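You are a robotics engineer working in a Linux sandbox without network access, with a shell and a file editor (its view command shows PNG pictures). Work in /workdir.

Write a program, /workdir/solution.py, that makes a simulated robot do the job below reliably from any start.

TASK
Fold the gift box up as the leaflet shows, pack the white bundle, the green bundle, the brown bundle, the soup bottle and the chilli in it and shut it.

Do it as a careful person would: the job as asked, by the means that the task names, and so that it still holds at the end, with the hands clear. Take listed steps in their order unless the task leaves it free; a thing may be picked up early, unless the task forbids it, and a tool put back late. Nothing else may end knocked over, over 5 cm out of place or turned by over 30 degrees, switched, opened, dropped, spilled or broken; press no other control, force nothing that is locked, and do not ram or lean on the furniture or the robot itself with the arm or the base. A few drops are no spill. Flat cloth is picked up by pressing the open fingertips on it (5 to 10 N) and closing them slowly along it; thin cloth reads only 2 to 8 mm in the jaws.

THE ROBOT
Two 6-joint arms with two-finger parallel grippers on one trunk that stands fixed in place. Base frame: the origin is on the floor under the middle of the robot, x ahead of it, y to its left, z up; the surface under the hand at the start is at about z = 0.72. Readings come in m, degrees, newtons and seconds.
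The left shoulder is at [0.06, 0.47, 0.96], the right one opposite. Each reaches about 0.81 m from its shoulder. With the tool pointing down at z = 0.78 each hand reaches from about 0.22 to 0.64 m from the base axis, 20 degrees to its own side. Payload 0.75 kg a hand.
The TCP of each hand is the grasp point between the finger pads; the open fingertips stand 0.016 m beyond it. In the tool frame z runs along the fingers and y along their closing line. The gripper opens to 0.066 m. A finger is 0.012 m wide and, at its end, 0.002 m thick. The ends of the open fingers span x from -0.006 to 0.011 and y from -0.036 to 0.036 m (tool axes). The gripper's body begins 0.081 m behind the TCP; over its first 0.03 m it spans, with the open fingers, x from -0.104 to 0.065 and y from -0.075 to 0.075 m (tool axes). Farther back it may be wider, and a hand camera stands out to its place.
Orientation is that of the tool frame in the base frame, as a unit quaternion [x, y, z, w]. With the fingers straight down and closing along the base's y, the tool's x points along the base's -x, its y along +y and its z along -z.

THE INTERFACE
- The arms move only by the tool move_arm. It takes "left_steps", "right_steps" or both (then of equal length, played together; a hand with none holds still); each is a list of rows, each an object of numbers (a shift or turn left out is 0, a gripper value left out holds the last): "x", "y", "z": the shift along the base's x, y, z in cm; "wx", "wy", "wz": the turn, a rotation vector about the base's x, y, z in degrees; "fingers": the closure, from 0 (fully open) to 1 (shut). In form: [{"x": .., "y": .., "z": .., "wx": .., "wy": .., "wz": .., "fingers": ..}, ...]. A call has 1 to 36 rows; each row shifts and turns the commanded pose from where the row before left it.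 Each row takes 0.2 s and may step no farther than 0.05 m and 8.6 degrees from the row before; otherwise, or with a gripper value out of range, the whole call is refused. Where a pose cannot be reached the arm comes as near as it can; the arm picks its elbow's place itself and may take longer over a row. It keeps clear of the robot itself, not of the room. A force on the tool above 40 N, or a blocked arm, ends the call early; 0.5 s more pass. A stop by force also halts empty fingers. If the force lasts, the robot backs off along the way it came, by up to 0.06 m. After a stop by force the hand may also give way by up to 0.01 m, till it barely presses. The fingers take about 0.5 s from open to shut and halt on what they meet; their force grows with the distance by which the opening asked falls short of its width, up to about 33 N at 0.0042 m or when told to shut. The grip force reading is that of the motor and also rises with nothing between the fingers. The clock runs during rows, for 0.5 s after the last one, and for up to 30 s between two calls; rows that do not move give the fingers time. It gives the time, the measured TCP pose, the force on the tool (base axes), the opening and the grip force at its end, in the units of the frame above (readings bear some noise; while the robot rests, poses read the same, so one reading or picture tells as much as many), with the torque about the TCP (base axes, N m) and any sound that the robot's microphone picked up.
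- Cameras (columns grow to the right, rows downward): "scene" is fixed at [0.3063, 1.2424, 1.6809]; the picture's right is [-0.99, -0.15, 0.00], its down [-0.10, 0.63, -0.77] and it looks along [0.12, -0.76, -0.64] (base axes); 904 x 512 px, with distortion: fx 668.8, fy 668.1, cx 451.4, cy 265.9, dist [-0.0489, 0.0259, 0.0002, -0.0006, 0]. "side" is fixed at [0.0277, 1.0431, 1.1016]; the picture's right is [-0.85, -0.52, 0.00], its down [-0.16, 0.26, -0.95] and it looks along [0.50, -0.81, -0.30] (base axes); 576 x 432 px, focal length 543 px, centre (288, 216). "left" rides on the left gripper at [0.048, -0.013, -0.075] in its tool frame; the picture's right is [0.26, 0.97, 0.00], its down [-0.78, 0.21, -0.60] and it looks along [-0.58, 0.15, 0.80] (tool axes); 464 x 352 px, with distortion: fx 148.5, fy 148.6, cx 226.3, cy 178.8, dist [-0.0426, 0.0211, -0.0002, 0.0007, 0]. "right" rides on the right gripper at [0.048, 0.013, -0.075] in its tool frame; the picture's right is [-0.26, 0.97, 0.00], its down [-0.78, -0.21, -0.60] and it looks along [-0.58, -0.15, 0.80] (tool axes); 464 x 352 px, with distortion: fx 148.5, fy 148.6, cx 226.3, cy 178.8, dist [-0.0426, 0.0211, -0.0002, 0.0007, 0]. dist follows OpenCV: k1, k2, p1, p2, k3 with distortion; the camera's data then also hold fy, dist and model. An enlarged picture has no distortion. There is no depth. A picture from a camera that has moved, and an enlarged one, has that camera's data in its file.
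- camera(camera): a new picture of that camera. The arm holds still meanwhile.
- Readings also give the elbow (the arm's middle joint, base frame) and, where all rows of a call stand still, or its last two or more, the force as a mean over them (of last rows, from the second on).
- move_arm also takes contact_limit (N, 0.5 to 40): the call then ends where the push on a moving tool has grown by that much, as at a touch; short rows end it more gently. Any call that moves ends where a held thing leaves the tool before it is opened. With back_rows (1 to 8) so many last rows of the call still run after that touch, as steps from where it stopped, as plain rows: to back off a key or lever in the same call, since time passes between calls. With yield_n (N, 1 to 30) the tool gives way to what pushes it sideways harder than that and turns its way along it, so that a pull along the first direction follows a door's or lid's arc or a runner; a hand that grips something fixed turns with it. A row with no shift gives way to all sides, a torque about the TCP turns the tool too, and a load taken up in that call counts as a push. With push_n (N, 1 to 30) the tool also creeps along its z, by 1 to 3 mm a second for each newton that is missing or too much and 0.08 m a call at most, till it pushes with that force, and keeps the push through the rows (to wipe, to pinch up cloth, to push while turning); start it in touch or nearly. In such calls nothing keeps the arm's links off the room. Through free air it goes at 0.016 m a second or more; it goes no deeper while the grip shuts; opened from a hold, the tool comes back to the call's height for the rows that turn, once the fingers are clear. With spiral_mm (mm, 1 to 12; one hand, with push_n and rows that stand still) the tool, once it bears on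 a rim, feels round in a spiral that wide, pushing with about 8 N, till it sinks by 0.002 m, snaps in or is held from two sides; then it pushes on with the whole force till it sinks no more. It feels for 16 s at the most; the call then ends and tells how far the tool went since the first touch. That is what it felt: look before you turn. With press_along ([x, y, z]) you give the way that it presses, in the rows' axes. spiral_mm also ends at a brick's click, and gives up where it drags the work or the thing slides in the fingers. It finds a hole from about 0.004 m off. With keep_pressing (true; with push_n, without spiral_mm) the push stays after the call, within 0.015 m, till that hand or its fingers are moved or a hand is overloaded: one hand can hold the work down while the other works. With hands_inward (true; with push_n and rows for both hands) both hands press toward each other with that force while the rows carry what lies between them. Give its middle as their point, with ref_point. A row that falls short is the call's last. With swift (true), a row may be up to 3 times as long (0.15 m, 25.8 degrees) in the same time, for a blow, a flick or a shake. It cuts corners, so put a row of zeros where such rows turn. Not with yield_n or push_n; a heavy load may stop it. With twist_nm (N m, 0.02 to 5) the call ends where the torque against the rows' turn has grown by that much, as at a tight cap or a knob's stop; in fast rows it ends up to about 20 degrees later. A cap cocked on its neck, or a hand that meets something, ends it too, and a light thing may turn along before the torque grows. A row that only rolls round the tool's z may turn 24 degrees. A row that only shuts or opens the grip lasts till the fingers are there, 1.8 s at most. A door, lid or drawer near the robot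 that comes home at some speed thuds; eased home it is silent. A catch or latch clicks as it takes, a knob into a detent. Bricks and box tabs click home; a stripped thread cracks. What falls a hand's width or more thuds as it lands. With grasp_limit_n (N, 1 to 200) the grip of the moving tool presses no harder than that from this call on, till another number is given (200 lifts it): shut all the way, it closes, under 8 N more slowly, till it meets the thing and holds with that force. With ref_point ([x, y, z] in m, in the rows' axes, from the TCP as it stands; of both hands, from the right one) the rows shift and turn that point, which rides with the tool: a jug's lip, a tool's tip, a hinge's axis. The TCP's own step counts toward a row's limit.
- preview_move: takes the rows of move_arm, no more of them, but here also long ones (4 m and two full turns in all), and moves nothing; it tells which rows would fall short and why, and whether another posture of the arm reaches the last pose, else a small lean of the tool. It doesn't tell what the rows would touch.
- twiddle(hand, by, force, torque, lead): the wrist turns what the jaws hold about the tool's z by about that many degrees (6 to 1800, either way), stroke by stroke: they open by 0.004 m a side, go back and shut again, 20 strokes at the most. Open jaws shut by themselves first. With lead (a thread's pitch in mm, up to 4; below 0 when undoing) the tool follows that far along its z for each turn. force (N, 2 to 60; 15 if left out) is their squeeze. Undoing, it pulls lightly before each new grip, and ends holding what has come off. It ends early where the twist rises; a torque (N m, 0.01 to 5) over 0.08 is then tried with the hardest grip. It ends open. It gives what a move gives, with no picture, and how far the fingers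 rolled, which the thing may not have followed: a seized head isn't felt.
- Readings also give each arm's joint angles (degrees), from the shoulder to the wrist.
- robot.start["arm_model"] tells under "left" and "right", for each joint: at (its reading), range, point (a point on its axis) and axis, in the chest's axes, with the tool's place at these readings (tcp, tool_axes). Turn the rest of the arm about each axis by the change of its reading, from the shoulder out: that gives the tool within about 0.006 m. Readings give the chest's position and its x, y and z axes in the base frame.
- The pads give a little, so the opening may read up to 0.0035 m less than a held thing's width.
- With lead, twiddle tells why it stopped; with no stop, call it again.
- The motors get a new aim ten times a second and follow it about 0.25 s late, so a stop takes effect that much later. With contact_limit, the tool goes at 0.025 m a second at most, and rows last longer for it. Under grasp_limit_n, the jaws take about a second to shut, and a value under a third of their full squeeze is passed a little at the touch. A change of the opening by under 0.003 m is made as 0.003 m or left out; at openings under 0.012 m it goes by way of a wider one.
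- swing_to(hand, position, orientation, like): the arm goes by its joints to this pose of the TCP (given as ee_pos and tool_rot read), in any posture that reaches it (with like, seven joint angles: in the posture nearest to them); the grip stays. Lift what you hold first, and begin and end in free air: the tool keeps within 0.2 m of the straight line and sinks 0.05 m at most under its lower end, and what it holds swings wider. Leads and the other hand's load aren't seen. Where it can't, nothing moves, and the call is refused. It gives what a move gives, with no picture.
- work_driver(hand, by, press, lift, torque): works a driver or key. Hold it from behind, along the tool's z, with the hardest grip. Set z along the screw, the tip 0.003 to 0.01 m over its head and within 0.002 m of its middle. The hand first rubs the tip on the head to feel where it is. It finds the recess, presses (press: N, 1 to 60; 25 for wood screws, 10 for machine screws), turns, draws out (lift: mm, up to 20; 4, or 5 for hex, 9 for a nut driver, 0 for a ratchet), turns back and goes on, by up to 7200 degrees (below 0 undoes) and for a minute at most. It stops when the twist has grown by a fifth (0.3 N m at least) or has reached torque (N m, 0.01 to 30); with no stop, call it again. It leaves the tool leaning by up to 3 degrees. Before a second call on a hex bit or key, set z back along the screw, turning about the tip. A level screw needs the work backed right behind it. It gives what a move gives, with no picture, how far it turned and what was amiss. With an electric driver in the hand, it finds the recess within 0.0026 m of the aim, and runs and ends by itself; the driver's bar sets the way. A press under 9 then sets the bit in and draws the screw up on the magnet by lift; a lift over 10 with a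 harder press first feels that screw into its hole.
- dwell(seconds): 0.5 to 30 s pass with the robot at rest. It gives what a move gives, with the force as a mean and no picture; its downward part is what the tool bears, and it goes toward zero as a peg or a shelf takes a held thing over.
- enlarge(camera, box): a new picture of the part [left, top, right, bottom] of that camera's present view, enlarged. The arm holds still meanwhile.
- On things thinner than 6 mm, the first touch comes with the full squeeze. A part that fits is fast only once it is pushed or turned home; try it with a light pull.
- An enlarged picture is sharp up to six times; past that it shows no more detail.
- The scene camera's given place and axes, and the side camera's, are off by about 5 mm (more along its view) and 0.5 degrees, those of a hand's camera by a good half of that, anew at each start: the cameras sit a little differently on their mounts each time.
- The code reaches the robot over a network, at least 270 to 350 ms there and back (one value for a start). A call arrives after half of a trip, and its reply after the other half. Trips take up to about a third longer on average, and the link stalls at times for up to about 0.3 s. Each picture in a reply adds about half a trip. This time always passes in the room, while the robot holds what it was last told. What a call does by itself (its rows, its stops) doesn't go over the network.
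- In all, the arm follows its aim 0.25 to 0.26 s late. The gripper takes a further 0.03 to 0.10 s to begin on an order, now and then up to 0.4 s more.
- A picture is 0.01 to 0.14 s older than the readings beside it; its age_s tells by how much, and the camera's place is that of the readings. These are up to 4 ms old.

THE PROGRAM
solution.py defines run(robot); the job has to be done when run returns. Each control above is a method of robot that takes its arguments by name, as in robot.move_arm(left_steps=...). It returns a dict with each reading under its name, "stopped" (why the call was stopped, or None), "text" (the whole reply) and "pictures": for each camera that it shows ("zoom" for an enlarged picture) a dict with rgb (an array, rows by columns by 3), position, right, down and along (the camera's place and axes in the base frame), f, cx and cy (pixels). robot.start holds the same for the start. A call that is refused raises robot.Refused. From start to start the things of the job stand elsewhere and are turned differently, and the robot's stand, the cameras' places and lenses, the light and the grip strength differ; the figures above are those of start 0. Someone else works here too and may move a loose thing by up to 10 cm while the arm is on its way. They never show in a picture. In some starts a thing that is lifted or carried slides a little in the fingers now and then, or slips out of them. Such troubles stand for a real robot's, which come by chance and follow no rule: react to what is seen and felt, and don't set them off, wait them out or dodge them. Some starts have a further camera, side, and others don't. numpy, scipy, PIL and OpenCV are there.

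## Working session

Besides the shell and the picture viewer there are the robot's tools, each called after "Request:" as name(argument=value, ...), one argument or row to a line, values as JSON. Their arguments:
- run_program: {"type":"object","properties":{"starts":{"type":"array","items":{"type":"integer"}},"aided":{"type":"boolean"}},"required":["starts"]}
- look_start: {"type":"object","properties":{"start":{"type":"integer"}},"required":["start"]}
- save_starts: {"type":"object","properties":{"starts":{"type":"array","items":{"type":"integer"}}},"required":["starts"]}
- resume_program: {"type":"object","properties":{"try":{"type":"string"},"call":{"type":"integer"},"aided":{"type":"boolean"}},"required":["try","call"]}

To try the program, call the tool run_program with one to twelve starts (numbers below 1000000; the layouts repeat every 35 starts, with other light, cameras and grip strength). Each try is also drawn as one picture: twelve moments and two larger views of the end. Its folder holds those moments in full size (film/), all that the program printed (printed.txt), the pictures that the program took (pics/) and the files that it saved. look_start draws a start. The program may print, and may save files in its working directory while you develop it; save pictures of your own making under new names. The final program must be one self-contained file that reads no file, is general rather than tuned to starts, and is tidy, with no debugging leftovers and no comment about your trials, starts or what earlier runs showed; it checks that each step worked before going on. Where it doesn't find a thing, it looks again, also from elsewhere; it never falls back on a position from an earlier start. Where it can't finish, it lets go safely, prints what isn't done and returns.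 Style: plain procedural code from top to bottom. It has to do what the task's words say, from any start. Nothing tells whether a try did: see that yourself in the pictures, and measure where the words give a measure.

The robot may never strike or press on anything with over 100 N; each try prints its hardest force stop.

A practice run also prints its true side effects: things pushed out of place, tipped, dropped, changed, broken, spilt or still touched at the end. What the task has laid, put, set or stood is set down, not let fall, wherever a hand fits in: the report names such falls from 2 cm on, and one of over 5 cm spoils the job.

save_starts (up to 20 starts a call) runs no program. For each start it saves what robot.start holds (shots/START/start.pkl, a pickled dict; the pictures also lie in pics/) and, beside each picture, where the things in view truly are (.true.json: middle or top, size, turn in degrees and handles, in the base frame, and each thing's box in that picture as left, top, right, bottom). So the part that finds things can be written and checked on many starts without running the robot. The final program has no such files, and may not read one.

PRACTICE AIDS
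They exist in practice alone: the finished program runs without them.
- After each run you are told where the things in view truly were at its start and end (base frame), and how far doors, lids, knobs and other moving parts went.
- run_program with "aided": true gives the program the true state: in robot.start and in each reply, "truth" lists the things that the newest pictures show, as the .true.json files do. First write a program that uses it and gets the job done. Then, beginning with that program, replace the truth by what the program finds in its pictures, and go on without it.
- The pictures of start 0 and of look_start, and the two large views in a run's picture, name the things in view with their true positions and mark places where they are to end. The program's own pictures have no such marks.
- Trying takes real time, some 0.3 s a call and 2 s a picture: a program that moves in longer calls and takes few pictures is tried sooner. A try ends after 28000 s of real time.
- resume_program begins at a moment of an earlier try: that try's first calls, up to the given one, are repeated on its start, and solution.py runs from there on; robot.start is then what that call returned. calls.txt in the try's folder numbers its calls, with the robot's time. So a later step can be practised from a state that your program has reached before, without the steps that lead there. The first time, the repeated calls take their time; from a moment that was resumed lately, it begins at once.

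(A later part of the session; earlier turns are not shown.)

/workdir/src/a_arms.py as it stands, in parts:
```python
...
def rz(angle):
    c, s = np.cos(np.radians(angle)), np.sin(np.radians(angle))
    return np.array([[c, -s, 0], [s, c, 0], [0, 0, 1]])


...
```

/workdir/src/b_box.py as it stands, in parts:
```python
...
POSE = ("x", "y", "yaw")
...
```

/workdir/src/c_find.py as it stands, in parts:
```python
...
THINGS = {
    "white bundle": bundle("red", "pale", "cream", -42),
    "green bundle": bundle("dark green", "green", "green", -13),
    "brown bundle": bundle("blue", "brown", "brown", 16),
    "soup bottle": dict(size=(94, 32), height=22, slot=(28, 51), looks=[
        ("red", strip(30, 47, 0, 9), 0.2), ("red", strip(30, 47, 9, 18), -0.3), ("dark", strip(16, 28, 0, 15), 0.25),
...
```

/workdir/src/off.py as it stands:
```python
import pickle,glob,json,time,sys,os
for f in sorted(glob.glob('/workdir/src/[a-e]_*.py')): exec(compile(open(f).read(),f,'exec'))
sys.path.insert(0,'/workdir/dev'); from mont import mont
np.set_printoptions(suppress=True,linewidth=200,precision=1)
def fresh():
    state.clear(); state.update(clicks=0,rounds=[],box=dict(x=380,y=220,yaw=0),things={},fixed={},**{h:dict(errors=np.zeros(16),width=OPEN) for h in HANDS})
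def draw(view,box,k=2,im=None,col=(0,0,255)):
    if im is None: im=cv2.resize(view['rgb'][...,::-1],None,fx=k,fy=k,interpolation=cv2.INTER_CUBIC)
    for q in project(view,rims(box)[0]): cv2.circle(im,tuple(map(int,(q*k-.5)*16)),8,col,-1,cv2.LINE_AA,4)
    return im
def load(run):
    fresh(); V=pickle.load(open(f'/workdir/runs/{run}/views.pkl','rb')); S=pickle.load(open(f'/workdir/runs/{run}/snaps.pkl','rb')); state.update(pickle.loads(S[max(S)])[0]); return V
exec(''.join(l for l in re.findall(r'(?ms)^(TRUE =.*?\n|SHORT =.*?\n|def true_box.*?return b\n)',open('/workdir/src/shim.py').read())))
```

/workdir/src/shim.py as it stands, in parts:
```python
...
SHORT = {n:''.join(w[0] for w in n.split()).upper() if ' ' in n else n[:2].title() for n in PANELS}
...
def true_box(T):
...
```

```bash
cd /workdir/runs; for s in 4 2; do echo "### $s"; awk '/== raise_wings/{p=1} /== pack/{p=0} /== lift_lid/{p=1} p' 065_start$s/out.txt | grep -v " pry:" | grep -v "slide\|drag\|hold:" | cut -c1-150 | head -${N:-90}; done | head -150
```

```text
### 4
== raise_wings_and_flap 531 t1247
592 fold_up:4 see l 92/1.00 [-0.8 -0.7 -0.4] NBE80/84
595 push_over:17 L(-26 249 13.9) e(3 -1 3) f(0 1 -5) w65.5 [389,-62,0,t0] NW162
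596 push_over:20 L(-25 249 8.1) e(3 -1 3) f(0 1 -9) w65.8 NW172
600 fold_up:10 see l 83/1.00 [-1.2 -0.8 -0.3] NBE80/84
603 fold_up:4 see l 101/1.00 [ 0.6 -0.5  0.1] NBE80/84
606 push_over:17 L(27 248 11.9) e(-2 -2 1) f(1 0 -5) w65.4 [392,-60,2,t0] FW165 NW92
607 push_over:20 L(25 248 7.5) e(-2 -2 2) f(1 0 -11) w65.5 FW172
611 fold_up:10 see l 117/0.99 [ 0.4 -0.1 -0.5] NBE80/84
614 fold_up:4 see l 97/1.00 [-1.4  0.2 -0.7] NBE80/84
617 push_over:17 L(62 241 35.4) e(2 1 1) f(-1 -2 -1) w66.0 [390,-62,1,t0] Fl110 FW93
621 fold_up:10 see l 88/1.00 [-1.2  0.3 -0.4] NBE80/84
== lift_lid 725 t1664
729 hold_wall:4 see r 187/0.99 [-0.7  1.  -0.2] NBE80/84
731 hold_wall:6 R(-3 -77 57.2) e(-3 2 3) f(1 0 -7) w0.0 [391,-62,1,t0]
732 hold_wall:8 R(-3 -76 57.2) e(0 1 1) f(-1 -1 -10) w0.0 
735 lift_lid:7 see l 191/0.91 [-0.9  5.2 -0.3] Fl61/56
737 lift_lid:9 L(-1 297 21.5) e(-1 -3 2) f(-2 2 0) w1.9 Fl57
738 lift_lid:10 L(-2 189 189.4) e(-2 -2 0) f(1 -1 0) w1.8 [391,-61,1,t0] Li17 Ba42
739 lift_lid:11 L(0 281 88.8) e(0 -1 0) f(0 1 1) w1.8 [392,-61,1,t0] Li4 Ba15
740 lift_lid:13 L(1 283 87.8) e(1 1 -1) f(-1 0 2) w49.6 Li3 Fl56 Ba13
744 lift_lid:23 L(3 36 137.2) e(3 3 2) f(0 0 -1) w0.0 Li28 Ba91
== shut_lid 744 t1714
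745 lower_lid:5 L(3 61 73.0) e(3 1 2) f(0 0 -3) w66.0 Ba90 Li45 FBE90
746 shut_lid:9 R(-3 -80 57.2) e(0 1 1) f(0 0 -1) w0.0 
748 lower_lid:5 L(4 58 67.3) e(4 1 1) f(-1 1 -2) w66.0 Li56 NBE90
750 shut_lid:15 R(1 -61 99.1) e(1 0 1) f(0 1 0) w0.0 Ba89 Li61 Fl108
751 shut_lid:17 R(-1 -62 90.8) e(-1 1 0) f(0 2 0) w0.0 Ba88 Li62 Fl109
752 lower_lid:5 L(2 59 65.2) e(2 3 0) f(-1 1 -1) w65.9 
753 shut_lid:17 R(-1 -64 83.8) e(-1 1 1) f(1 2 -1) w0.0 Ba87 Li66 Fl108 FBE89 NBE89
754 lower_lid:5 L(2 58 63.4) e(2 2 0) f(-1 1 0) w65.8 Ba89 FBE90 NBE90
755 shut_lid:17 R(-1 -65 76.7) e(-1 1 0) f(1 2 -1) w0.0 Ba87 Li70 FBE89 NBE89
756 lower_lid:5 L(2 57 62.1) e(2 2 0) f(-1 0 -1) w65.8 Ba88 FBE90 NBE90
757 shut_lid:17 R(0 -67 72.9) e(0 0 0) f(1 2 0) w0.0 Li72 Fl106
758 lower_lid:5 L(2 57 61.2) e(2 2 0) f(-1 0 -1) w65.8 Ba89
759 shut_lid:17 R(0 -68 68.3) e(0 0 0) f(1 3 0) w0.0 Ba88 Li74
760 lower_lid:5 L(2 56 61.0) e(2 1 1) f(0 -1 -2) w65.8 Ba90 Fl108
761 shut_lid:17 R(0 -69 64.6) e(0 0 0) f(1 2 0) w0.0 Ba89 Li75
762 lower_lid:5 L(2 56 60.3) e(2 1 2) f(0 0 -3) w65.8 Ba90 Li76 Fl106
763 lower_lid:8 L(2 55 60.3) e(2 1 2) f(0 0 -4) w65.6 
764 lower_lid:8 L(2 55 60.2) e(2 1 2) f(0 0 -5) w65.8 Fl107
765 lower_lid:8 L(2 56 58.7) e(2 2 1) f(0 0 -5) w65.8 Ba88 Li79 Fl104
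766 shut_lid:19 R(0 -87 67.3) e(0 1 -1) f(0 0 0) w0.0 Ba87 Li82 Fl93 FBE89 NBE89
768 lower_lid:5 L(2 57 51.4) e(2 3 -1) f(-1 0 -3) w66.0 Ba88 Li94 FBE90 FW92 NBE90 NW91
TROUBLE 784 Trouble("the box can't be seen") shut_lid:1454 lid_is_down:1419 see_box:1580 see_box:565 Fl86 Ba87
785 let_go:5 L(-31 422 168.7) e(0 0 0) f(-1 0 1) w65.9 
786 let_go:6 L(-31 422 168.7) e(0 0 0) f(-1 0 1) w65.9 
789 let_go:5 R(-46 -102 279.0) e(1 -1 -1) f(0 0 1) w65.8 
790 let_go:6 R(-47 -102 278.9) e(0 -1 -1) f(-1 0 2) w65.8 
== shut_lid 792 t1811
794 lower_lid:5 L(-2 61 70.4) e(-2 2 -1) f(0 1 0) w65.9 Ba88
795 shut_lid:9 R(-39 -242 177.2) e(0 0 1) f(0 0 -1) w65.8 
797 lower_lid:5 L(-1 58 66.6) e(-1 2 0) f(0 0 -1) w65.9 
799 shut_lid:15 R(-4 -56 98.6) e(-4 5 0) f(-1 -1 0) w65.8 
800 shut_lid:17 R(-3 -59 91.6) e(-3 4 1) f(0 0 0) w65.8 
801 lower_lid:5 L(-1 59 64.0) e(-1 3 -1) f(-1 1 0) w65.9 
802 shut_lid:17 R(-3 -61 83.7) e(-3 4 1) f(0 0 0) w65.8 
803 lower_lid:5 L(-1 58 64.0) e(-1 2 0) f(0 0 -1) w65.9 
804 shut_lid:17 R(-3 -62 77.3) e(-3 4 1) f(0 0 0) w65.8 
805 lower_lid:5 L(0 58 62.9) e(0 2 0) f(0 0 -1) w65.9 
806 shut_lid:17 R(-3 -63 73.4) e(-3 4 1) f(0 0 0) w65.8 
807 lower_lid:5 L(-1 56 60.4) e(-1 2 -1) f(0 0 -1) w65.9 
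808 shut_lid:17 R(-4 -64 70.2) e(-4 4 2) f(0 0 -1) w65.8 
809 lower_lid:5 L(0 57 59.1) e(0 2 -1) f(0 0 -1) w65.9 
810 shut_lid:17 R(-3 -65 65.8) e(-3 4 1) f(0 0 0) w65.8 
811 lower_lid:5 L(-1 56 57.8) e(-1 1 0) f(-1 2 0) w65.9 
812 shut_lid:19 R(0 -88 66.8) e(0 0 -1) f(-1 -1 1) w65.8 
814 lower_lid:5 L(0 56 52.6) e(0 2 0) f(0 0 -1) w65.9 
TROUBLE 830 Trouble("the box can't be seen") shut_lid:1454 lid_is_down:1419 see_box:1580 see_box:565 Ba87
831 let_go:5 L(-32 424 168.2) e(-2 1 -2) f(-1 0 4) w65.9 
832 let_go:6 L(-32 424 168.1) e(-2 1 -2) f(-1 0 5) w65.9 
835 let_go:5 R(-46 -101 280.6) e(0 -1 0) f(0 0 -1) w65.8 
836 let_go:6 R(-46 -101 280.6) e(0 -1 0) f(0 0 -1) w65.8 
== shut_lid 838 t1915
840 lower_lid:5 L(-1 62 71.9) e(-1 2 1) f(0 0 0) w65.9 Ba88
841 shut_lid:9 R(-39 -240 174.8) e(0 -1 0) f(0 1 0) w65.8 
843 lower_lid:5 L(-1 58 67.7) e(-1 2 1) f(0 1 0) w65.9 
845 shut_lid:15 R(-5 -57 99.3) e(-5 4 1) f(1 1 -2) w65.8 
846 shut_lid:17 R(-3 -60 91.4) e(-3 3 1) f(1 1 -1) w65.8 
847 lower_lid:5 L(-1 58 66.0) e(-1 1 1) f(0 0 -1) w65.9 
848 shut_lid:17 R(-3 -62 83.7) e(-3 3 1) f(1 1 -1) w65.8 
849 lower_lid:5 L(0 58 64.6) e(0 2 1) f(0 0 -1) w65.9 
850 shut_lid:17 R(-3 -64 77.1) e(-3 2 1) f(1 2 -1) w65.8 
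851 lower_lid:5 L(0 57 63.4) e(0 1 1) f(1 -1 -1) w65.9 
852 shut_lid:17 R(-3 -64 73.4) e(-3 3 1) f(1 2 -1) w65.8 
853 lower_lid:5 L(0 57 62.8) e(0 2 2) f(0 -1 -2) w65.9 
854 shut_lid:17 R(-3 -65 70.0) e(-3 3 1) f(1 2 -1) w65.8 
855 lower_lid:5 L(0 56 61.1) e(0 1 2) f(1 -1 -2) w65.9 
856 shut_lid:17 R(-4 -66 65.7) e(-4 3 1) f(1 1 -1) w65.8 
857 lower_lid:5 L(0 56 59.4) e(0 2 1) f(0 0 -1) w65.9 
### 2
== raise_wings_and_flap 506 t1184
570 fold_up:4 see l 94/0.99 [-0.4 -0.1 -0.6] NBE80/83 Fl18/15
573 push_over:17 L(-24 247 12.9) e(4 -3 2) f(-1 1 -3) w65.5 [390,-63,-3,t0] NW164
574 push_over:20 L(-24 248 9.2) e(4 -2 4) f(0 1 -11) w65.8 [389,-63,-3,t0] NW172
578 fold_up:10 see l 83/0.99 [ 0.1 -0.9 -0.5] NBE80/83
581 fold_up:10 see l 85/0.99 [ 0.4 -0.7 -0.5] NBE80/83
584 fold_up:4 see l 104/1.00 [ 1.3 -0.4 -0.2] NBE80/83
587 push_over:17 L(27 247 13.4) e(-1 -3 3) f(0 0 -6) w65.5 [392,-62,-2,t0] FW166 NW92
588 push_over:20 L(26 247 8.9) e(-2 -3 3) f(0 0 -11) w65.7 FW172
592 fold_up:10 see l 126/1.00 [ 0.6 -0.2 -0.1] NBE80/83
595 fold_up:4 see l 90/1.00 [-0.3  0.6 -0. ] NBE80/83
598 push_over:17 L(62 240 36.6) e(2 0 2) f(-1 -1 -1) w66.0 [389,-63,-3,t0] Fl111 FW93
602 fold_up:10 see l 79/1.00 [ 0.6 -0.2  0.1] NBE80/83
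== lift_lid 707 t1604
711 hold_wall:4 see r 146/0.99 [-0.8 -0.2  0. ] NBE80/83
713 hold_wall:6 R(-2 -78 57.5) e(-2 1 3) f(1 1 -8) w0.0 [390,-67,-3,t0]
714 hold_wall:8 R(-1 -77 57.4) e(1 0 1) f(0 0 -11) w0.0 
717 lift_lid:7 see l 191/0.97 [-1.4  3.8 -0. ] Fl60/56
719 lift_lid:9 L(1 297 19.6) e(1 -3 0) f(0 1 -2) w2.0 [390,-66,-3,t0] Fl54
720 lift_lid:10 L(-1 190 187.2) e(-1 0 -2) f(0 0 2) w1.9 [390,-65,-2,t3] Li37 Fl52 Ba28
721 lift_lid:11 L(0 280 89.3) e(0 -2 0) f(0 1 0) w1.9 [390,-64,-3,t0] Fr89 Li15 Fl53 Ba9
722 lift_lid:13 L(0 281 88.3) e(0 -1 -1) f(-1 1 1) w50.5 Fr90 Li13 Ba5
726 lift_lid:23 L(0 32 139.2) e(0 -1 4) f(1 -1 -2) w0.0 Li67 Fl105 FS89 Ba4
== shut_lid 726 t1652
727 lower_lid:5 L(-2 60 68.2) e(-2 1 -3) f(-1 1 0) w65.8 Ba5 Li35 FBE83 NBE84
728 shut_lid:9 R(-1 -83 56.8) e(0 1 1) f(0 0 -1) w0.0 [390,-63,-2,t0]
730 lower_lid:5 L(-2 58 63.2) e(-2 1 -3) f(-1 2 1) w65.8 
732 shut_lid:15 R(-3 -59 97.4) e(-3 2 -1) f(0 1 1) w0.0 
733 shut_lid:17 R(-2 -59 91.2) e(-2 4 1) f(-1 0 -1) w0.0 
734 lower_lid:5 L(-2 58 62.0) e(-2 2 -3) f(-1 1 1) w65.8 
735 shut_lid:17 R(-3 -61 83.0) e(-3 4 0) f(-1 -1 0) w0.0 
736 lower_lid:5 L(-2 57 61.4) e(-2 1 -2) f(-1 2 1) w65.8 
737 shut_lid:17 R(-3 -63 77.5) e(-3 3 1) f(-1 -1 -1) w0.0 
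738 lower_lid:5 L(-1 57 59.2) e(-1 2 -3) f(-1 2 2) w65.8 
739 shut_lid:17 R(-3 -63 73.8) e(-3 4 1) f(-1 -1 -1) w0.0 
740 lower_lid:5 L(-1 56 59.2) e(-1 1 -2) f(-1 1 0) w65.8 
741 shut_lid:17 R(-3 -63 69.5) e(-3 5 1) f(-1 -1 0) w0.0 
742 lower_lid:5 L(-1 56 57.0) e(-1 2 -3) f(0 0 0) w65.8 
743 shut_lid:17 R(-4 -66 64.0) e(-4 3 -1) f(0 0 1) w0.0 
744 lower_lid:5 L(-1 55 56.3) e(-1 1 -2) f(0 0 0) w65.8 
745 shut_lid:19 R(1 -88 67.2) e(1 0 -1) f(0 0 0) w0.0 
747 lower_lid:5 L(0 55 50.5) e(0 1 -2) f(0 0 0) w65.8 
758 lid_is_do:5 see r 146/0.78 [ 1.5 -3.1 -0.9] 
TROUBLE 758 Trouble('the lid does not stay down') shut_lid:1454 Fl62
759 let_go:5 L(-55 429 170.0) e(-1 0 1) f(1 0 -1) w65.8 
760 let_go:6 L(-55 429 170.0) e(-1 0 1) f(1 0 -1) w65.8 
763 let_go:5 R(-3 -168 170.4) e(-1 -1 1) f(0 0 -1) w65.8 
764 let_go:6 R(-3 -168 170.4) e(-1 -1 1) f(0 0 -1) w65.8 
== shut_lid 766 t1737
768 lower_lid:5 L(1 63 74.8) e(1 3 4) f(1 -2 -3) w65.8 [415,-153,0,t0] Li59 Fl80 NBE83
769 lower_lid:8 L(2 63 74.4) e(2 3 3) f(1 -2 -5) w65.8 [415,-154,0,t0] Li58
770 lower_lid:8 L(2 63 74.5) e(2 3 3) f(1 -1 -7) w65.8 
771 lower_lid:8 L(2 63 71.4) e(2 4 0) f(0 -1 -7) w65.8 [417,-159,0,t0] Li56
772 shut_lid:9 R(-21 -235 175.5) e(0 -1 0) f(-1 0 1) w65.8 
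774 lower_lid:5 L(2 64 67.1) e(2 7 1) f(0 -2 -5) w65.8 [417,-160,0,t0] Li60 Fl86
776 shut_lid:15 R(-5 -57 98.9) e(-5 4 1) f(0 0 0) w65.8 
777 shut_lid:17 R(-4 -59 92.5) e(-4 4 2) f(0 0 -1) w65.8 
778 lower_lid:5 L(2 63 66.7) e(2 7 1) f(0 -1 -5) w65.8 Li62 Fl90
```

```bash
cd /workdir/runs; ls 065_start4 065_start4/film; grep "==" 065_start*/out.txt | grep -E "wings|pack|lift|shut" | cut -c1-80
```

```text
065_start4:
calls.txt
film
film.png
out.txt
pics
printed.txt
snaps.pkl
solution.py
views.pkl

065_start4/film:
00_0s.png
01_53s.png
02_115s.png
03_192s.png
04_311s.png
05_494s.png
06_692s.png
07_907s.png
08_1126s.png
09_1395s.png
10_1723s.png
11_2019s.png
065_start0/out.txt:== raise_wings_and_flap 642 t1532
065_start0/out.txt:== pack_things 742 t1761
065_start0/out.txt:== lift_lid 845 t1951
065_start0/out.txt:== shut_lid 864 t2000
065_start0/out.txt:== shut_lid 953 t2159
065_start2/out.txt:== raise_wings_and_flap 506 t1184
065_start2/out.txt:== pack_things 604 t1410
065_start2/out.txt:== lift_lid 707 t1604
065_start2/out.txt:== shut_lid 726 t1652
065_start2/out.txt:== shut_lid 766 t1737
065_start2/out.txt:== shut_lid 853 t1901
065_start4/out.txt:== raise_wings_and_flap 531 t1247
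065_start4/out.txt:== pack_things 623 t1467
065_start4/out.txt:== lift_lid 725 t1664
065_start4/out.txt:== shut_lid 744 t1714
065_start4/out.txt:== shut_lid 792 t1811
065_start4/out.txt:== shut_lid 838 t1915
065_start5/out.txt:== raise_wings_and_flap 484 t1094
065_start5/out.txt:== pack_things 578 t1313
065_start5/out.txt:== lift_lid 680 t1500
065_start5/out.txt:== shut_lid 699 t1548
065_start5/out.txt:== shut_lid 742 t1637
065_start5/out.txt:== shut_lid 785 t1732
065_start7/out.txt:== raise_wings_and_flap 622 t1528
065_start7/out.txt:== pack_things 718 t1760
065_start7/out.txt:== lift_lid 820 t1955
065_start7/out.txt:== shut_lid 840 t2008
065_start7/out.txt:== shut_lid 885 t2104
065_start7/out.txt:== shut_lid 932 t2212
065_start8/out.txt:== raise_wings_and_flap 658 t1530
065_start8/out.txt:== pack_things 751 t1750
065_start8/out.txt:== lift_lid 873 t1972
065_start8/out.txt:== shut_lid 892 t2022
065_start8/out.txt:== shut_lid 935 t2114
065_start8/out.txt:== shut_lid 982 t2221
```

View /workdir/runs/065_start2/film.png

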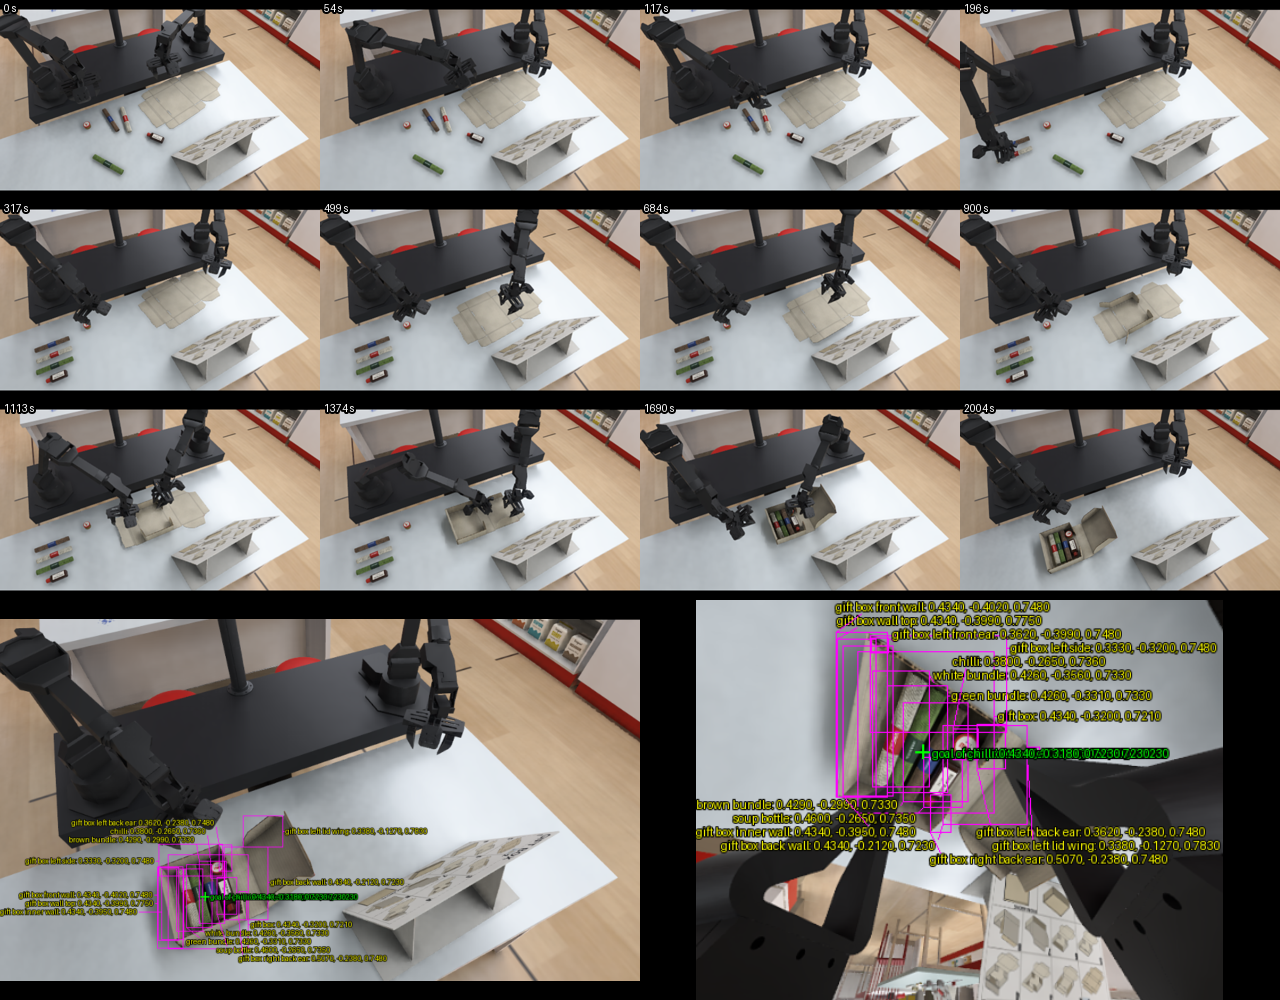

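```bash
cd /workdir; ls pics tmp dev | head -100; ls runs | head -20; ls runs/002*/pics | head -20
```

```text
dev:
box.py
cal.py
dry.py
e1.py
e2.py
e3.py
e4.py
e5.py
e6.py
e7.py
e8.py
e9.py
fold.py
kin.py
last
lib.py
lib0.py
mk
mont.py
mot.py
mot0.py
plot.py
sum
top.py

pics:

tmp:
D.pkl
cals.pkl
leaf.png
log.pkl
m.png
m1.png
m2.png
out.txt
rec.pkl
rect.png
rect.py
sc0.png
sc1.png
spot.pkl
t.py
002_start0
003_start9
004_start9
005_start3
005_start7
005_start9
006_start7
006_start8
006_start9
007_start9
008_start9
009_start9
010_start9
011_start9
012_start9
013_start9
014_start9
015_start9
016_start9
017_start9
000_left.json
000_left.png
000_right.json
000_right.png
000_scene.json
000_scene.png
000_side.json
000_side.png
001_zoom.json
001_zoom.png
002_zoom.json
002_zoom.png
003_zoom.json
003_zoom.png
004_zoom.json
004_zoom.png
005_zoom.json
005_zoom.png
006_zoom.json
006_zoom.png
```

View /workdir/tmp/leaf.png

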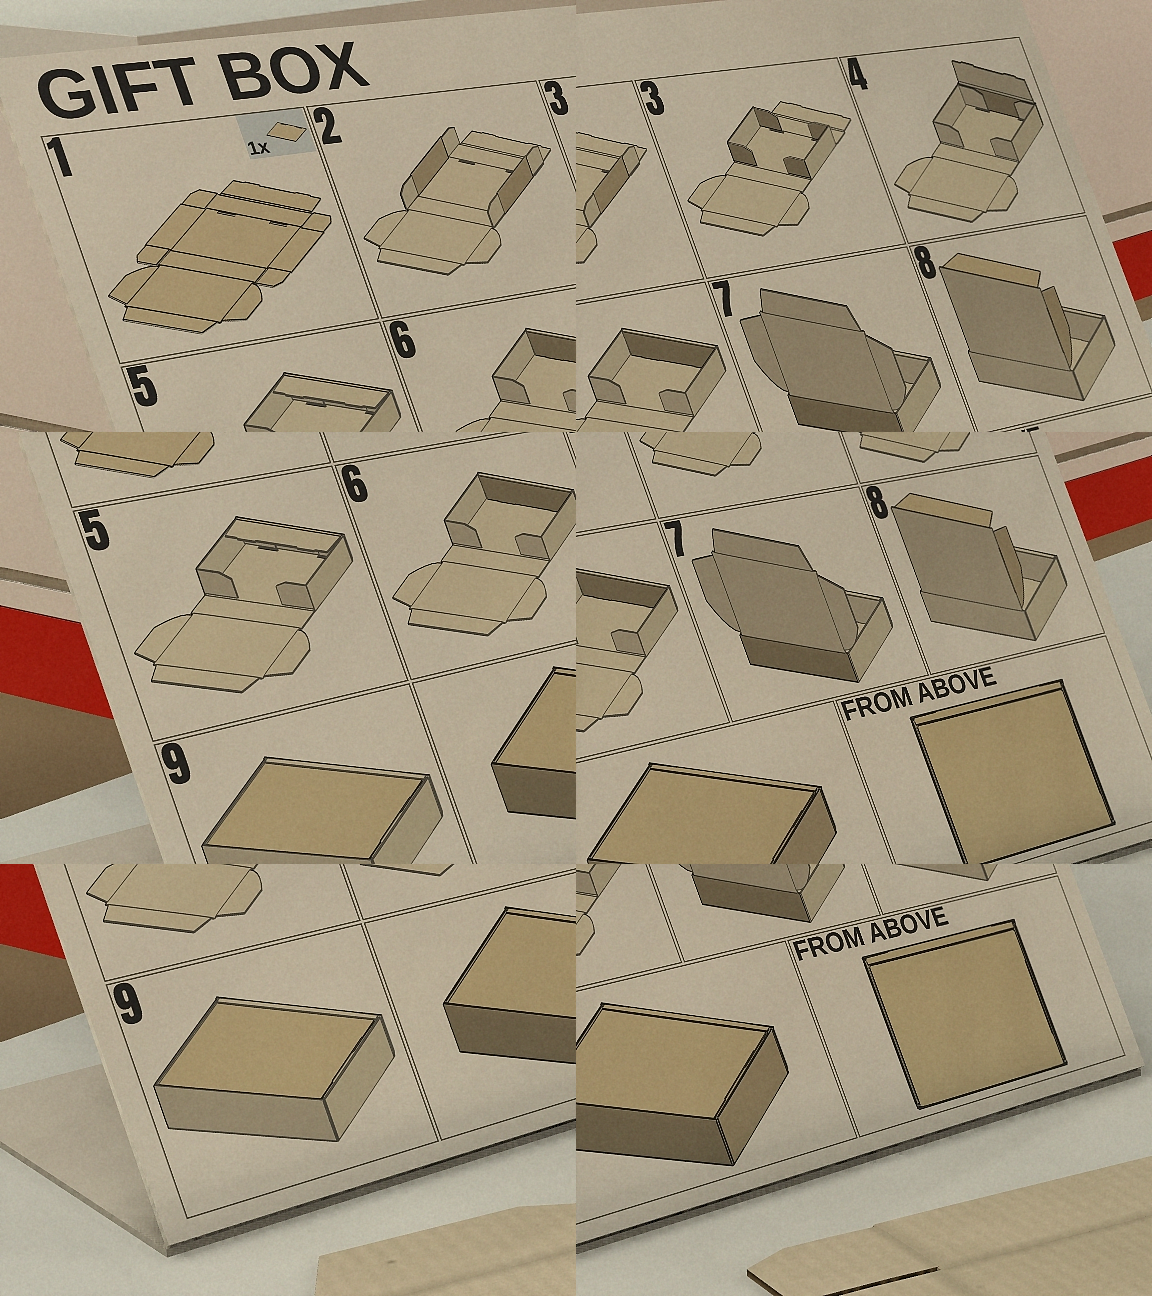

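```bash
cd /workdir/runs; for s in 0 7; do echo "### $s"; awk '/== lift_lid/{p=1} /TROUBLE/{if(p)exit} p' 065_start$s/out.txt | grep -v "hold_wall" | cut -c1-130 | head -42; done; for s in 5 8; do grep "lift_lid:1[03]" 065_start$s/out.txt; done
```

```text
### 0
== lift_lid 845 t1951
855 lift_lid:7 see l 197/0.97 [-0.3 -6.4 -0.1] Fl47/55
857 lift_lid:9 L(1 304 18.7) e(1 4 -1) f(2 -3 -1) w1.8 Fl57
858 lift_lid:10 L(-1 190 187.0) e(-1 -1 -2) f(-1 0 3) w1.8 [398,-65,2,t1] Li36 Fl49 Ba30
859 lift_lid:11 L(2 286 86.6) e(2 4 -2) f(0 -1 2) w1.8 [399,-65,2,t0] Li17 Fl54 Ba7
860 lift_lid:13 L(3 285 86.2) e(3 3 -3) f(-2 0 4) w50.0 Li12
864 lift_lid:23 L(1 34 136.9) e(1 0 1) f(-1 1 0) w0.0 Li40 Ba86
== shut_lid 864 t2000
865 lower_lid:5 L(6 61 80.3) e(6 1 9) f(1 -3 -7) w65.2 [401,-68,1,t0] Ba91 Li44 FBE92
866 lower_lid:8 L(7 60 80.5) e(7 1 9) f(0 -2 -10) w65.2 [401,-69,1,t0] FBE96
867 lower_lid:8 L(7 60 80.2) e(7 1 9) f(0 -2 -12) w64.8 FBE97
868 lower_lid:8 L(7 60 80.2) e(7 0 9) f(0 -1 -15) w64.8 FBE98
869 lower_lid:8 L(8 60 79.8) e(8 1 8) f(0 -2 -18) w64.4 
870 lower_lid:8 L(8 60 79.7) e(8 0 8) f(0 -1 -21) w64.4 FBE100
871 shut_lid:9 R(-2 -73 57.2) e(0 0 1) f(1 1 -1) w0.0 [402,-69,1,t0] FBE101
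873 lower_lid:5 L(1 61 59.9) e(1 5 -7) f(0 -1 -1) w65.6 [401,-79,1,t0] Ba90 Li60 Fl50 FBE90 NBE90
875 shut_lid:15 R(1 -63 99.2) e(1 -2 1) f(1 3 -1) w0.0 [401,-72,1,t0] Ba85 Li72 Fl91 FBE89 NBE89
876 shut_lid:17 R(3 -65 93.0) e(3 -2 2) f(2 4 -2) w0.0 Fl93
877 lower_lid:5 L(-2 60 59.5) e(-2 4 -6) f(0 1 -1) w65.6 [401,-70,1,t0] Ba86 Li74 Fl90
878 shut_lid:17 R(3 -66 84.6) e(3 -1 2) f(1 3 -2) w0.0 [402,-70,2,t0] Fl92
879 lower_lid:5 L(-2 59 57.4) e(-2 4 -6) f(0 0 0) w65.6 Li77 Fl90
880 shut_lid:17 R(3 -68 79.0) e(3 -2 2) f(1 3 -2) w0.0 
881 lower_lid:5 L(0 59 59.0) e(0 3 -3) f(1 -1 -2) w65.2 [402,-70,1,t0]
882 shut_lid:17 R(4 -69 74.7) e(4 -2 2) f(1 3 -2) w0.0 
883 lower_lid:5 L(0 56 61.0) e(0 1 0) f(1 -2 -5) w65.2 Ba89 Li74 Fl94 FBE90 NBE90
884 shut_lid:17 R(5 -71 70.9) e(5 -3 2) f(1 4 -2) w0.0 Ba90 Li73
885 lower_lid:5 L(0 56 62.5) e(0 1 3) f(2 -3 -7) w65.2 Fl95
886 lower_lid:8 L(0 56 62.5) e(0 1 3) f(2 -3 -9) w65.6 Li72 Fl96
887 lower_lid:8 L(0 56 62.5) e(0 1 3) f(2 -3 -10) w65.6 
888 lower_lid:8 L(0 56 62.5) e(0 1 3) f(2 -3 -11) w65.4 
889 lower_lid:8 L(0 56 62.5) e(0 2 3) f(2 -3 -13) w65.6 
890 lower_lid:8 L(0 57 62.0) e(0 2 2) f(2 -3 -14) w65.8 Li74 Fl95
891 lower_lid:8 L(0 57 62.0) e(0 3 2) f(2 -4 -16) w65.6 Ba89 Fl94
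892 lower_lid:8 L(0 57 62.0) e(0 2 2) f(3 -5 -17) w65.6 
893 lower_lid:8 L(0 57 62.0) e(0 2 2) f(3 -5 -18) w65.6 
894 lower_lid:8 L(0 57 62.1) e(0 2 3) f(4 -6 -20) w65.6 Ba90 Fl95
895 shut_lid:17 R(5 -71 67.6) e(5 -3 2) f(1 3 -2) w0.0 
896 lower_lid:5 L(0 57 63.6) e(0 2 5) f(3 -5 -21) w65.6 Li73 Fl96
897 shut_lid:19 R(3 -88 67.6) e(3 0 0) f(0 0 -1) w0.0 Fr89
899 lower_lid:5 L(4 51 69.8) e(4 -3 18) f(2 -3 -17) w64.8 [406,-76,2,t0] FW92 NW93
900 lower_lid:8 L(4 51 69.9) e(4 -3 18) f(3 -4 -21) w64.8 
901 lower_lid:8 L(4 51 69.9) e(4 -3 18) f(3 -5 -24) w65.0 
### 7
== lift_lid 820 t1955
831 lift_lid:7 see l 223/0.98 [-0.4  6.1  0. ] Fl62/56
833 lift_lid:9 L(0 296 20.6) e(0 -4 1) f(-1 1 -2) w1.8 [395,-66,-3,t0] Fl54
834 lift_lid:10 L(0 190 189.2) e(0 -1 0) f(-1 0 1) w1.8 [396,-65,-3,t1] Li26 Ba36
835 lift_lid:11 L(-1 280 89.6) e(-1 -2 1) f(0 1 0) w1.8 [396,-64,-2,t0] Fr89 Li9 Fl55 Ba12
836 lift_lid:13 L(0 284 88.1) e(0 2 -1) f(0 0 1) w49.9 Li8 Ba10
840 lift_lid:23 L(2 34 136.9) e(2 1 1) f(-1 1 0) w0.0 Fr90 Li29 Ba90
== shut_lid 840 t2008
841 lower_lid:5 L(4 62 73.1) e(4 2 2) f(-1 1 -2) w66.0 Li45 FBE90 NBE90
842 shut_lid:9 R(-2 -83 57.0) e(0 0 1) f(0 1 -1) w0.0 
844 lower_lid:5 L(4 59 68.2) e(4 2 2) f(0 0 -3) w66.0 Li56
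846 shut_lid:15 R(0 -62 98.7) e(0 -1 1) f(0 2 -1) w0.0 Ba88 Li62 Fl105
847 shut_lid:17 R(-1 -62 91.9) e(-1 1 1) f(0 1 -1) w0.0 Ba86 Li65 Fl106 FBE89 NBE89
848 lower_lid:5 L(2 59 65.2) e(2 2 0) f(0 0 -2) w66.0 Li66 Fl105
849 shut_lid:17 R(-1 -64 84.3) e(-1 1 1) f(0 1 -1) w0.0 Ba85 Li69 Fl104
850 lower_lid:5 L(2 58 64.0) e(2 3 0) f(1 -1 -2) w65.8 Ba86 Li70
851 shut_lid:17 R(-1 -65 77.4) e(-1 1 1) f(0 1 -1) w0.0 Ba85 Li71
852 lower_lid:5 L(2 58 62.8) e(2 3 0) f(0 0 -2) w65.8 Ba86 Li73
853 shut_lid:17 R(-1 -66 73.1) e(-1 1 0) f(0 1 0) w0.0 Li74
854 lower_lid:5 L(2 57 62.0) e(2 3 1) f(0 -1 -3) w65.8 [396,-64,-3,t0] Li75 Fl103
855 shut_lid:17 R(-1 -67 69.6) e(-1 0 1) f(0 2 -1) w0.0 [396,-63,-3,t0] Li76 Fl102
856 lower_lid:5 L(2 57 60.5) e(2 2 1) f(0 -1 -2) w65.8 Li78 Fl100
857 shut_lid:17 R(-1 -68 65.9) e(-1 1 1) f(0 1 0) w0.0 [396,-62,-3,t0] Li79 Fl98
858 lower_lid:5 L(2 56 59.1) e(2 2 1) f(0 -1 -3) w65.8 Ba87 Li81 Fl96
859 shut_lid:19 R(0 -87 68.2) e(0 1 0) f(1 0 -1) w0.0 Fr89 Li82 Fl93
861 lower_lid:5 L(2 55 53.5) e(2 1 1) f(-1 1 -1) w66.0 Ba88 Li92 FS89 NS89 NW91
693 lift_lid:10 L(-1 190 186.0) e(-1 0 -3) f(-1 0 4) w1.8 [394,-63,0,t1] Li36 Fl53 FS89 Ba26
695 lift_lid:13 L(1 285 88.7) e(1 3 0) f(0 -1 0) w49.7 Li12 Fl55 Ba5
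886 lift_lid:10 L(-1 188 188.6) e(-1 -2 -1) f(0 0 1) w1.8 [395,-56,-1,t6] Li52 Fl49 Ba21
888 lift_lid:13 L(1 283 87.7) e(1 1 -1) f(0 0 2) w49.6 Li20
```

```bash
cd /workdir/runs; for d in 059_* 06[0-4]_*; do echo "# $d $(grep -E 'DONE|FAIL' $d/out.txt | cut -c1-220)"; grep -E "lift_lid:10" $d/out.txt | head -2 | cut -c1-130; done
```

```text
# 059_start0 FAIL 626 Trouble('the right arm cannot reach where it has to go') steps:1502 roll_inner_wall:1240 wrapped:1455 work:285 move:279 require:25 
# 059_start11 FAIL 339 Trouble('the left arm cannot reach where it has to go') steps:1502 raise_sides:1189 pry:1102 wrapped:1455 work:285 move:279 require:25 
# 059_start16 FAIL 313 Trouble('the left arm cannot reach where it has to go') steps:1502 raise_sides:1189 pry:1102 wrapped:1455 work:285 move:279 require:25 
# 059_start18 FAIL 327 Trouble('the left arm cannot reach where it has to go') steps:1502 raise_sides:1189 pry:1102 wrapped:1455 work:285 move:279 require:25 
# 059_start2 FAIL 420 Trouble('the right arm cannot reach where it has to go') steps:1502 roll_inner_wall:1240 wrapped:1455 work:285 move:279 require:25 
# 059_start9 FAIL 459 Trouble('the right arm cannot reach where it has to go') steps:1502 roll_inner_wall:1240 wrapped:1455 work:285 move:279 require:25 
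# 060_start2 DONE 415 t947 {'x': 376, 'y': 97, 'yaw': 7, 'To': 0, 'In': 0, 'Ba': 0, 'Li': 0, 'Fl': 0, 'FBE': 0, 'FW': 0, 'NBE': 0, 'NW': 0}
# 061_start10 FAIL 499 Trouble('the inner wall did not fold down') steps:1510 roll_inner_wall:1261 require:25 To34 In118
# 062_start10 FAIL 873 Trouble("the green bundle can't be brought to its place") steps:1521 pack_things:1400 bring:1004 
# 063_start10 DONE 755 t1741 {'x': 395, 'y': -75, 'yaw': -1, 'Fr': 90, 'To': 90, 'In': 89, 'Fl': 54, 'FS': 89, 'FFE': 90, 'NS': 89, 'NFE': 90, 'NW': 94}
719 lift_lid:10 L(1 202 178.7) e(1 -1 1) f(0 0 -1) w1.7 [390,-67,-1,t0] Li19 Fl63 Ba36
# 064_start10 DONE 762 t1763 {'x': 391, 'y': -67, 'yaw': -1, 'Fr': 90, 'To': 90, 'In': 89, 'Li': 90, 'Fl': 89, 'FS': 89, 'FFE': 90, 'FW': 92, 'NS': 89, 'NBE': 89, 'NFE': 90, 'NW': 94, 'Ba': 87}
```

```bash
cd /workdir/src; cat > t5.py <<'E'
exec(open('off.py').read())
for run,ns in (('065_start0',(864,865,868,870,871,873,875,894,897,899)),('065_start4',(744,745,768)),('065_start7',(840,841,861)),('065_start2',(707,)),('065_start5',(680,)),('065_start8',(873,))):
    S=pickle.load(open(f'/workdir/runs/{run}/snaps.pkl','rb'))
    for n in ns:
        st,d=pickle.loads(S[n]); b=true_box(d['truth']); print(run[-2:],n,' '.join('%s%.1f'%(SHORT.get(k,k),v) for k,v in b.items()),'| est',[round(st['box'][k]-o,1) for k,o in zip(POSE,d['off'])])
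    T=d['truth']; c=np.array(T['gift box']['centre'])*1000
    print([ (n[:5],((np.array(T[n]['centre'])*1000-c)@rz(b['yaw'])).round().tolist()) for n in THINGS])
print({k:v for k,v in T.items() if 'lid' in k})
E
python3 t5.py
```

```text
t0 864 x399.0 y-65.0 yaw2.0 Fr89.8 To91.2 In88.0 Ba0.0 Li40.0 Fl53.8 FS89.4 FBE82.2 FFE89.6 FW92.8 NS89.4 NBE83.1 NFE89.6 NW93.8 | est [np.float64(397.7), np.float64(-71.4), np.float64(1.9)]
t0 865 x401.0 y-68.0 yaw1.0 Fr90.3 To91.1 In88.1 Ba90.6 Li44.2 Fl53.8 FS89.4 FBE92.1 FFE89.9 FW92.8 NS89.4 NBE83.1 NFE89.9 NW93.8 | est [np.float64(397.7), np.float64(-71.4), np.float64(1.9)]
t0 868 x401.0 y-69.0 yaw1.0 Fr90.5 To91.1 In88.1 Ba90.8 Li43.9 Fl53.8 FS89.4 FBE98.2 FFE90.1 FW92.8 NS89.4 NBE83.1 NFE90.1 NW93.8 | est [np.float64(397.7), np.float64(-71.4), np.float64(1.9)]
t0 870 x401.0 y-69.0 yaw1.0 Fr90.5 To91.1 In88.1 Ba90.9 Li43.9 Fl53.8 FS89.4 FBE99.6 FFE90.1 FW92.8 NS89.4 NBE83.1 NFE90.1 NW93.8 | est [np.float64(397.7), np.float64(-71.4), np.float64(1.9)]
t0 871 x402.0 y-69.0 yaw1.0 Fr90.4 To91.1 In88.1 Ba90.9 Li43.8 Fl53.8 FS89.4 FBE100.9 FFE89.9 FW92.8 NS89.4 NBE83.1 NFE90.0 NW93.8 | est [np.float64(397.7), np.float64(-71.4), np.float64(1.9)]
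t0 873 x401.0 y-79.0 yaw1.0 Fr89.5 To91.1 In88.1 Ba90.5 Li59.9 Fl49.7 FS89.4 FBE90.0 FFE89.9 FW92.8 NS89.4 NBE90.0 NFE90.0 NW93.8 | est [np.float64(397.7), np.float64(-71.4), np.float64(1.9)]
t0 875 x401.0 y-72.0 yaw1.0 Fr89.5 To91.1 In88.2 Ba85.3 Li72.1 Fl90.9 FS89.4 FBE89.3 FFE89.6 FW92.8 NS89.4 NBE89.3 NFE90.0 NW93.8 | est [np.float64(397.7), np.float64(-71.4), np.float64(1.9)]
t0 894 x402.0 y-70.0 yaw1.0 Fr89.5 To91.1 In88.2 Ba89.6 Li73.9 Fl94.7 FS89.4 FBE89.6 FFE89.6 FW92.8 NS89.4 NBE89.6 NFE90.0 NW93.8 | est [np.float64(397.7), np.float64(-71.4), np.float64(1.9)]
t0 897 x402.0 y-70.0 yaw1.0 Fr89.4 To91.1 In88.2 Ba90.5 Li73.0 Fl95.6 FS89.4 FBE90.0 FFE89.6 FW92.8 NS89.4 NBE90.0 NFE90.0 NW93.8 | est [np.float64(397.7), np.float64(-71.4), np.float64(1.9)]
t0 899 x406.0 y-76.0 yaw2.0 Fr89.4 To91.1 In88.2 Ba90.5 Li73.0 Fl95.6 FS89.4 FBE90.0 FFE89.6 FW92.2 NS89.4 NBE90.0 NFE90.0 NW93.1 | est [np.float64(397.7), np.float64(-71.4), np.float64(1.9)]
[('white', [1.0, -47.0, 12.0]), ('green', [-5.0, -18.0, 12.0]), ('brown', [-2.0, 13.0, 12.0]), ('soup ', [25.0, 48.0, 14.0]), ('chill', [-53.0, 49.0, 15.0])]
t4 744 x392.0 y-61.0 yaw1.0 Fr89.5 To92.2 In87.0 Ba0.0 Li27.9 Fl55.7 FS89.5 FBE82.8 FFE89.6 FW92.7 NS89.7 NBE84.4 NFE89.6 NW91.7 | est [np.float64(390.1), np.float64(-56.8), np.float64(0.7)]
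t4 745 x392.0 y-61.0 yaw1.0 Fr89.5 To92.2 In87.0 Ba90.5 Li44.8 Fl55.6 FS89.5 FBE90.0 FFE89.6 FW92.7 NS89.7 NBE84.4 NFE89.6 NW91.7 | est [np.float64(390.1), np.float64(-56.8), np.float64(0.7)]
t4 768 x392.0 y-61.0 yaw1.0 Fr89.5 To92.2 In87.1 Ba87.7 Li93.9 Fl93.2 FS89.5 FBE89.5 FFE89.6 FW92.0 NS89.7 NBE89.5 NFE89.6 NW91.2 | est [np.float64(390.1), np.float64(-56.8), np.float64(0.7)]
[('white', [0.0, -44.0, 12.0]), ('green', [-5.0, -14.0, 12.0]), ('brown', [-4.0, 15.0, 12.0]), ('soup ', [25.0, 50.0, 14.0]), ('chill', [-54.0, 54.0, 15.0])]
t7 840 x396.0 y-64.0 yaw-2.0 Fr89.5 To90.9 In88.4 Ba0.0 Li28.9 Fl55.2 FS89.4 FBE81.7 FFE89.6 FW93.2 NS89.4 NBE83.4 NFE89.6 NW91.6 | est [np.float64(394.6), np.float64(-60.9), np.float64(-3.0)]
t7 841 x396.0 y-64.0 yaw-2.0 Fr89.5 To90.9 In88.4 Ba90.5 Li44.7 Fl55.2 FS89.4 FBE90.0 FFE89.6 FW93.2 NS89.4 NBE90.0 NFE89.6 NW91.6 | est [np.float64(394.6), np.float64(-60.9), np.float64(-3.0)]
t7 861 x396.0 y-62.0 yaw-3.0 Fr89.4 To90.8 In88.4 Ba87.6 Li91.8 Fl92.9 FS89.3 FBE89.4 FFE89.6 FW92.6 NS89.3 NBE89.4 NFE89.6 NW91.1 | est [np.float64(394.6), np.float64(-60.9), np.float64(-3.0)]
[('white', [1.0, -48.0, 12.0]), ('green', [-1.0, -16.0, 12.0]), ('brown', [-1.0, 13.0, 12.0]), ('soup ', [28.0, 48.0, 14.0]), ('chill', [-52.0, 48.0, 15.0])]
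t2 707 x389.0 y-68.0 yaw-3.0 Fr89.5 To90.1 In89.1 Ba0.0 Li-0.0 Fl56.2 FS90.0 FBE80.2 FFE89.6 FW92.7 NS90.0 NBE83.0 NFE89.6 NW92.3 | est [np.float64(389.3), np.float64(-71.3), np.float64(-2.1)]
[('white', [-0.0, -49.0, 12.0]), ('green', [-2.0, -20.0, 12.0]), ('brown', [-1.0, 13.0, 12.0]), ('soup ', [26.0, 49.0, 14.0]), ('chill', [-52.0, 50.0, 15.0])]
t5 680 x394.0 y-64.0 yaw0.0 Fr89.5 To91.0 In88.2 Ba0.0 Li-0.0 Fl55.8 FS90.0 FBE80.9 FFE89.6 FW93.4 NS90.0 NBE82.6 NFE89.6 NW92.4 | est [np.float64(392.9), np.float64(-64.4), np.float64(-0.6)]
[('white', [-1.0, -51.0, 13.0]), ('green', [-1.0, -17.0, 12.0]), ('brown', [0.0, 15.0, 12.0]), ('soup ', [29.0, 49.0, 14.0]), ('chill', [-52.0, 52.0, 15.0])]
t8 873 x394.0 y-60.0 yaw-1.0 Fr89.5 To92.7 In86.5 Ba0.0 Li-0.0 Fl55.6 FS90.0 FBE67.2 FFE89.6 FW93.2 NS90.0 NBE83.8 NFE89.6 NW92.6 | est [np.float64(393.4), np.float64(-61.0), np.float64(-1.1)]
[('white', [-1.0, -46.0, 12.0]), ('green', [-1.0, -16.0, 12.0]), ('brown', [-1.0, 9.0, 12.0]), ('soup ', [23.0, 48.0, 14.0]), ('chill', [-53.0, 52.0, 15.0])]
{'gift box left lid wing': {'name': 'gift box left lid wing', 'centre': [0.301, 0.156, 0.742], 'handles': [[0.302, 0.168, 0.758]], 'moves': 'turns', 'axis': [0.01, 1.0, 0.0], 'pivot': [0.3, 0.153, 0.722], 'now': 92.6, 'shut_open': [90.0, 0.0]}, 'gift box lid': {'name': 'gift box lid', 'centre': [0.397, 0.151, 0.721], 'moves': 'turns', 'axis': [1.0, -0.01, 0.0], 'pivot': [0.396, 0.074, 0.721], 'now': -0.0, 'shut_open': [90.0, 0.0]}, 'gift box lid flap': {'name': 'gift box lid flap', 'centre': [0.398, 0.24, 0.74], 'handles': [[0.398, 0.248, 0.752]], 'moves': 'turns', 'axis': [1.0, -0.01, 0.0], 'pivot': [0.398, 0.227, 0.721], 'now': 55.6, 'shut_open': [90.0, 0.0]}, 'gift box right lid wing': {'name': 'gift box right lid wing', 'centre': [0.493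, 0.153, 0.742], 'handles': [[0.492, 0.166, 0.758]], 'moves': 'turns', 'axis': [-0.01, -1.0, 0.0], 'pivot': [0.494, 0.15, 0.721], 'now': 93.2, 'shut_open': [90.0, 0.0]}, 'moulded cup lid': {'name': 'moulded cup lid', 'centre': [0.65, -0.72, 0.722], 'size': [0.1, 0.098, 0.005], 'yaw': -150.0, 'tilt': 0, 'foot_top_z': [0.72, 0.725]}}
```

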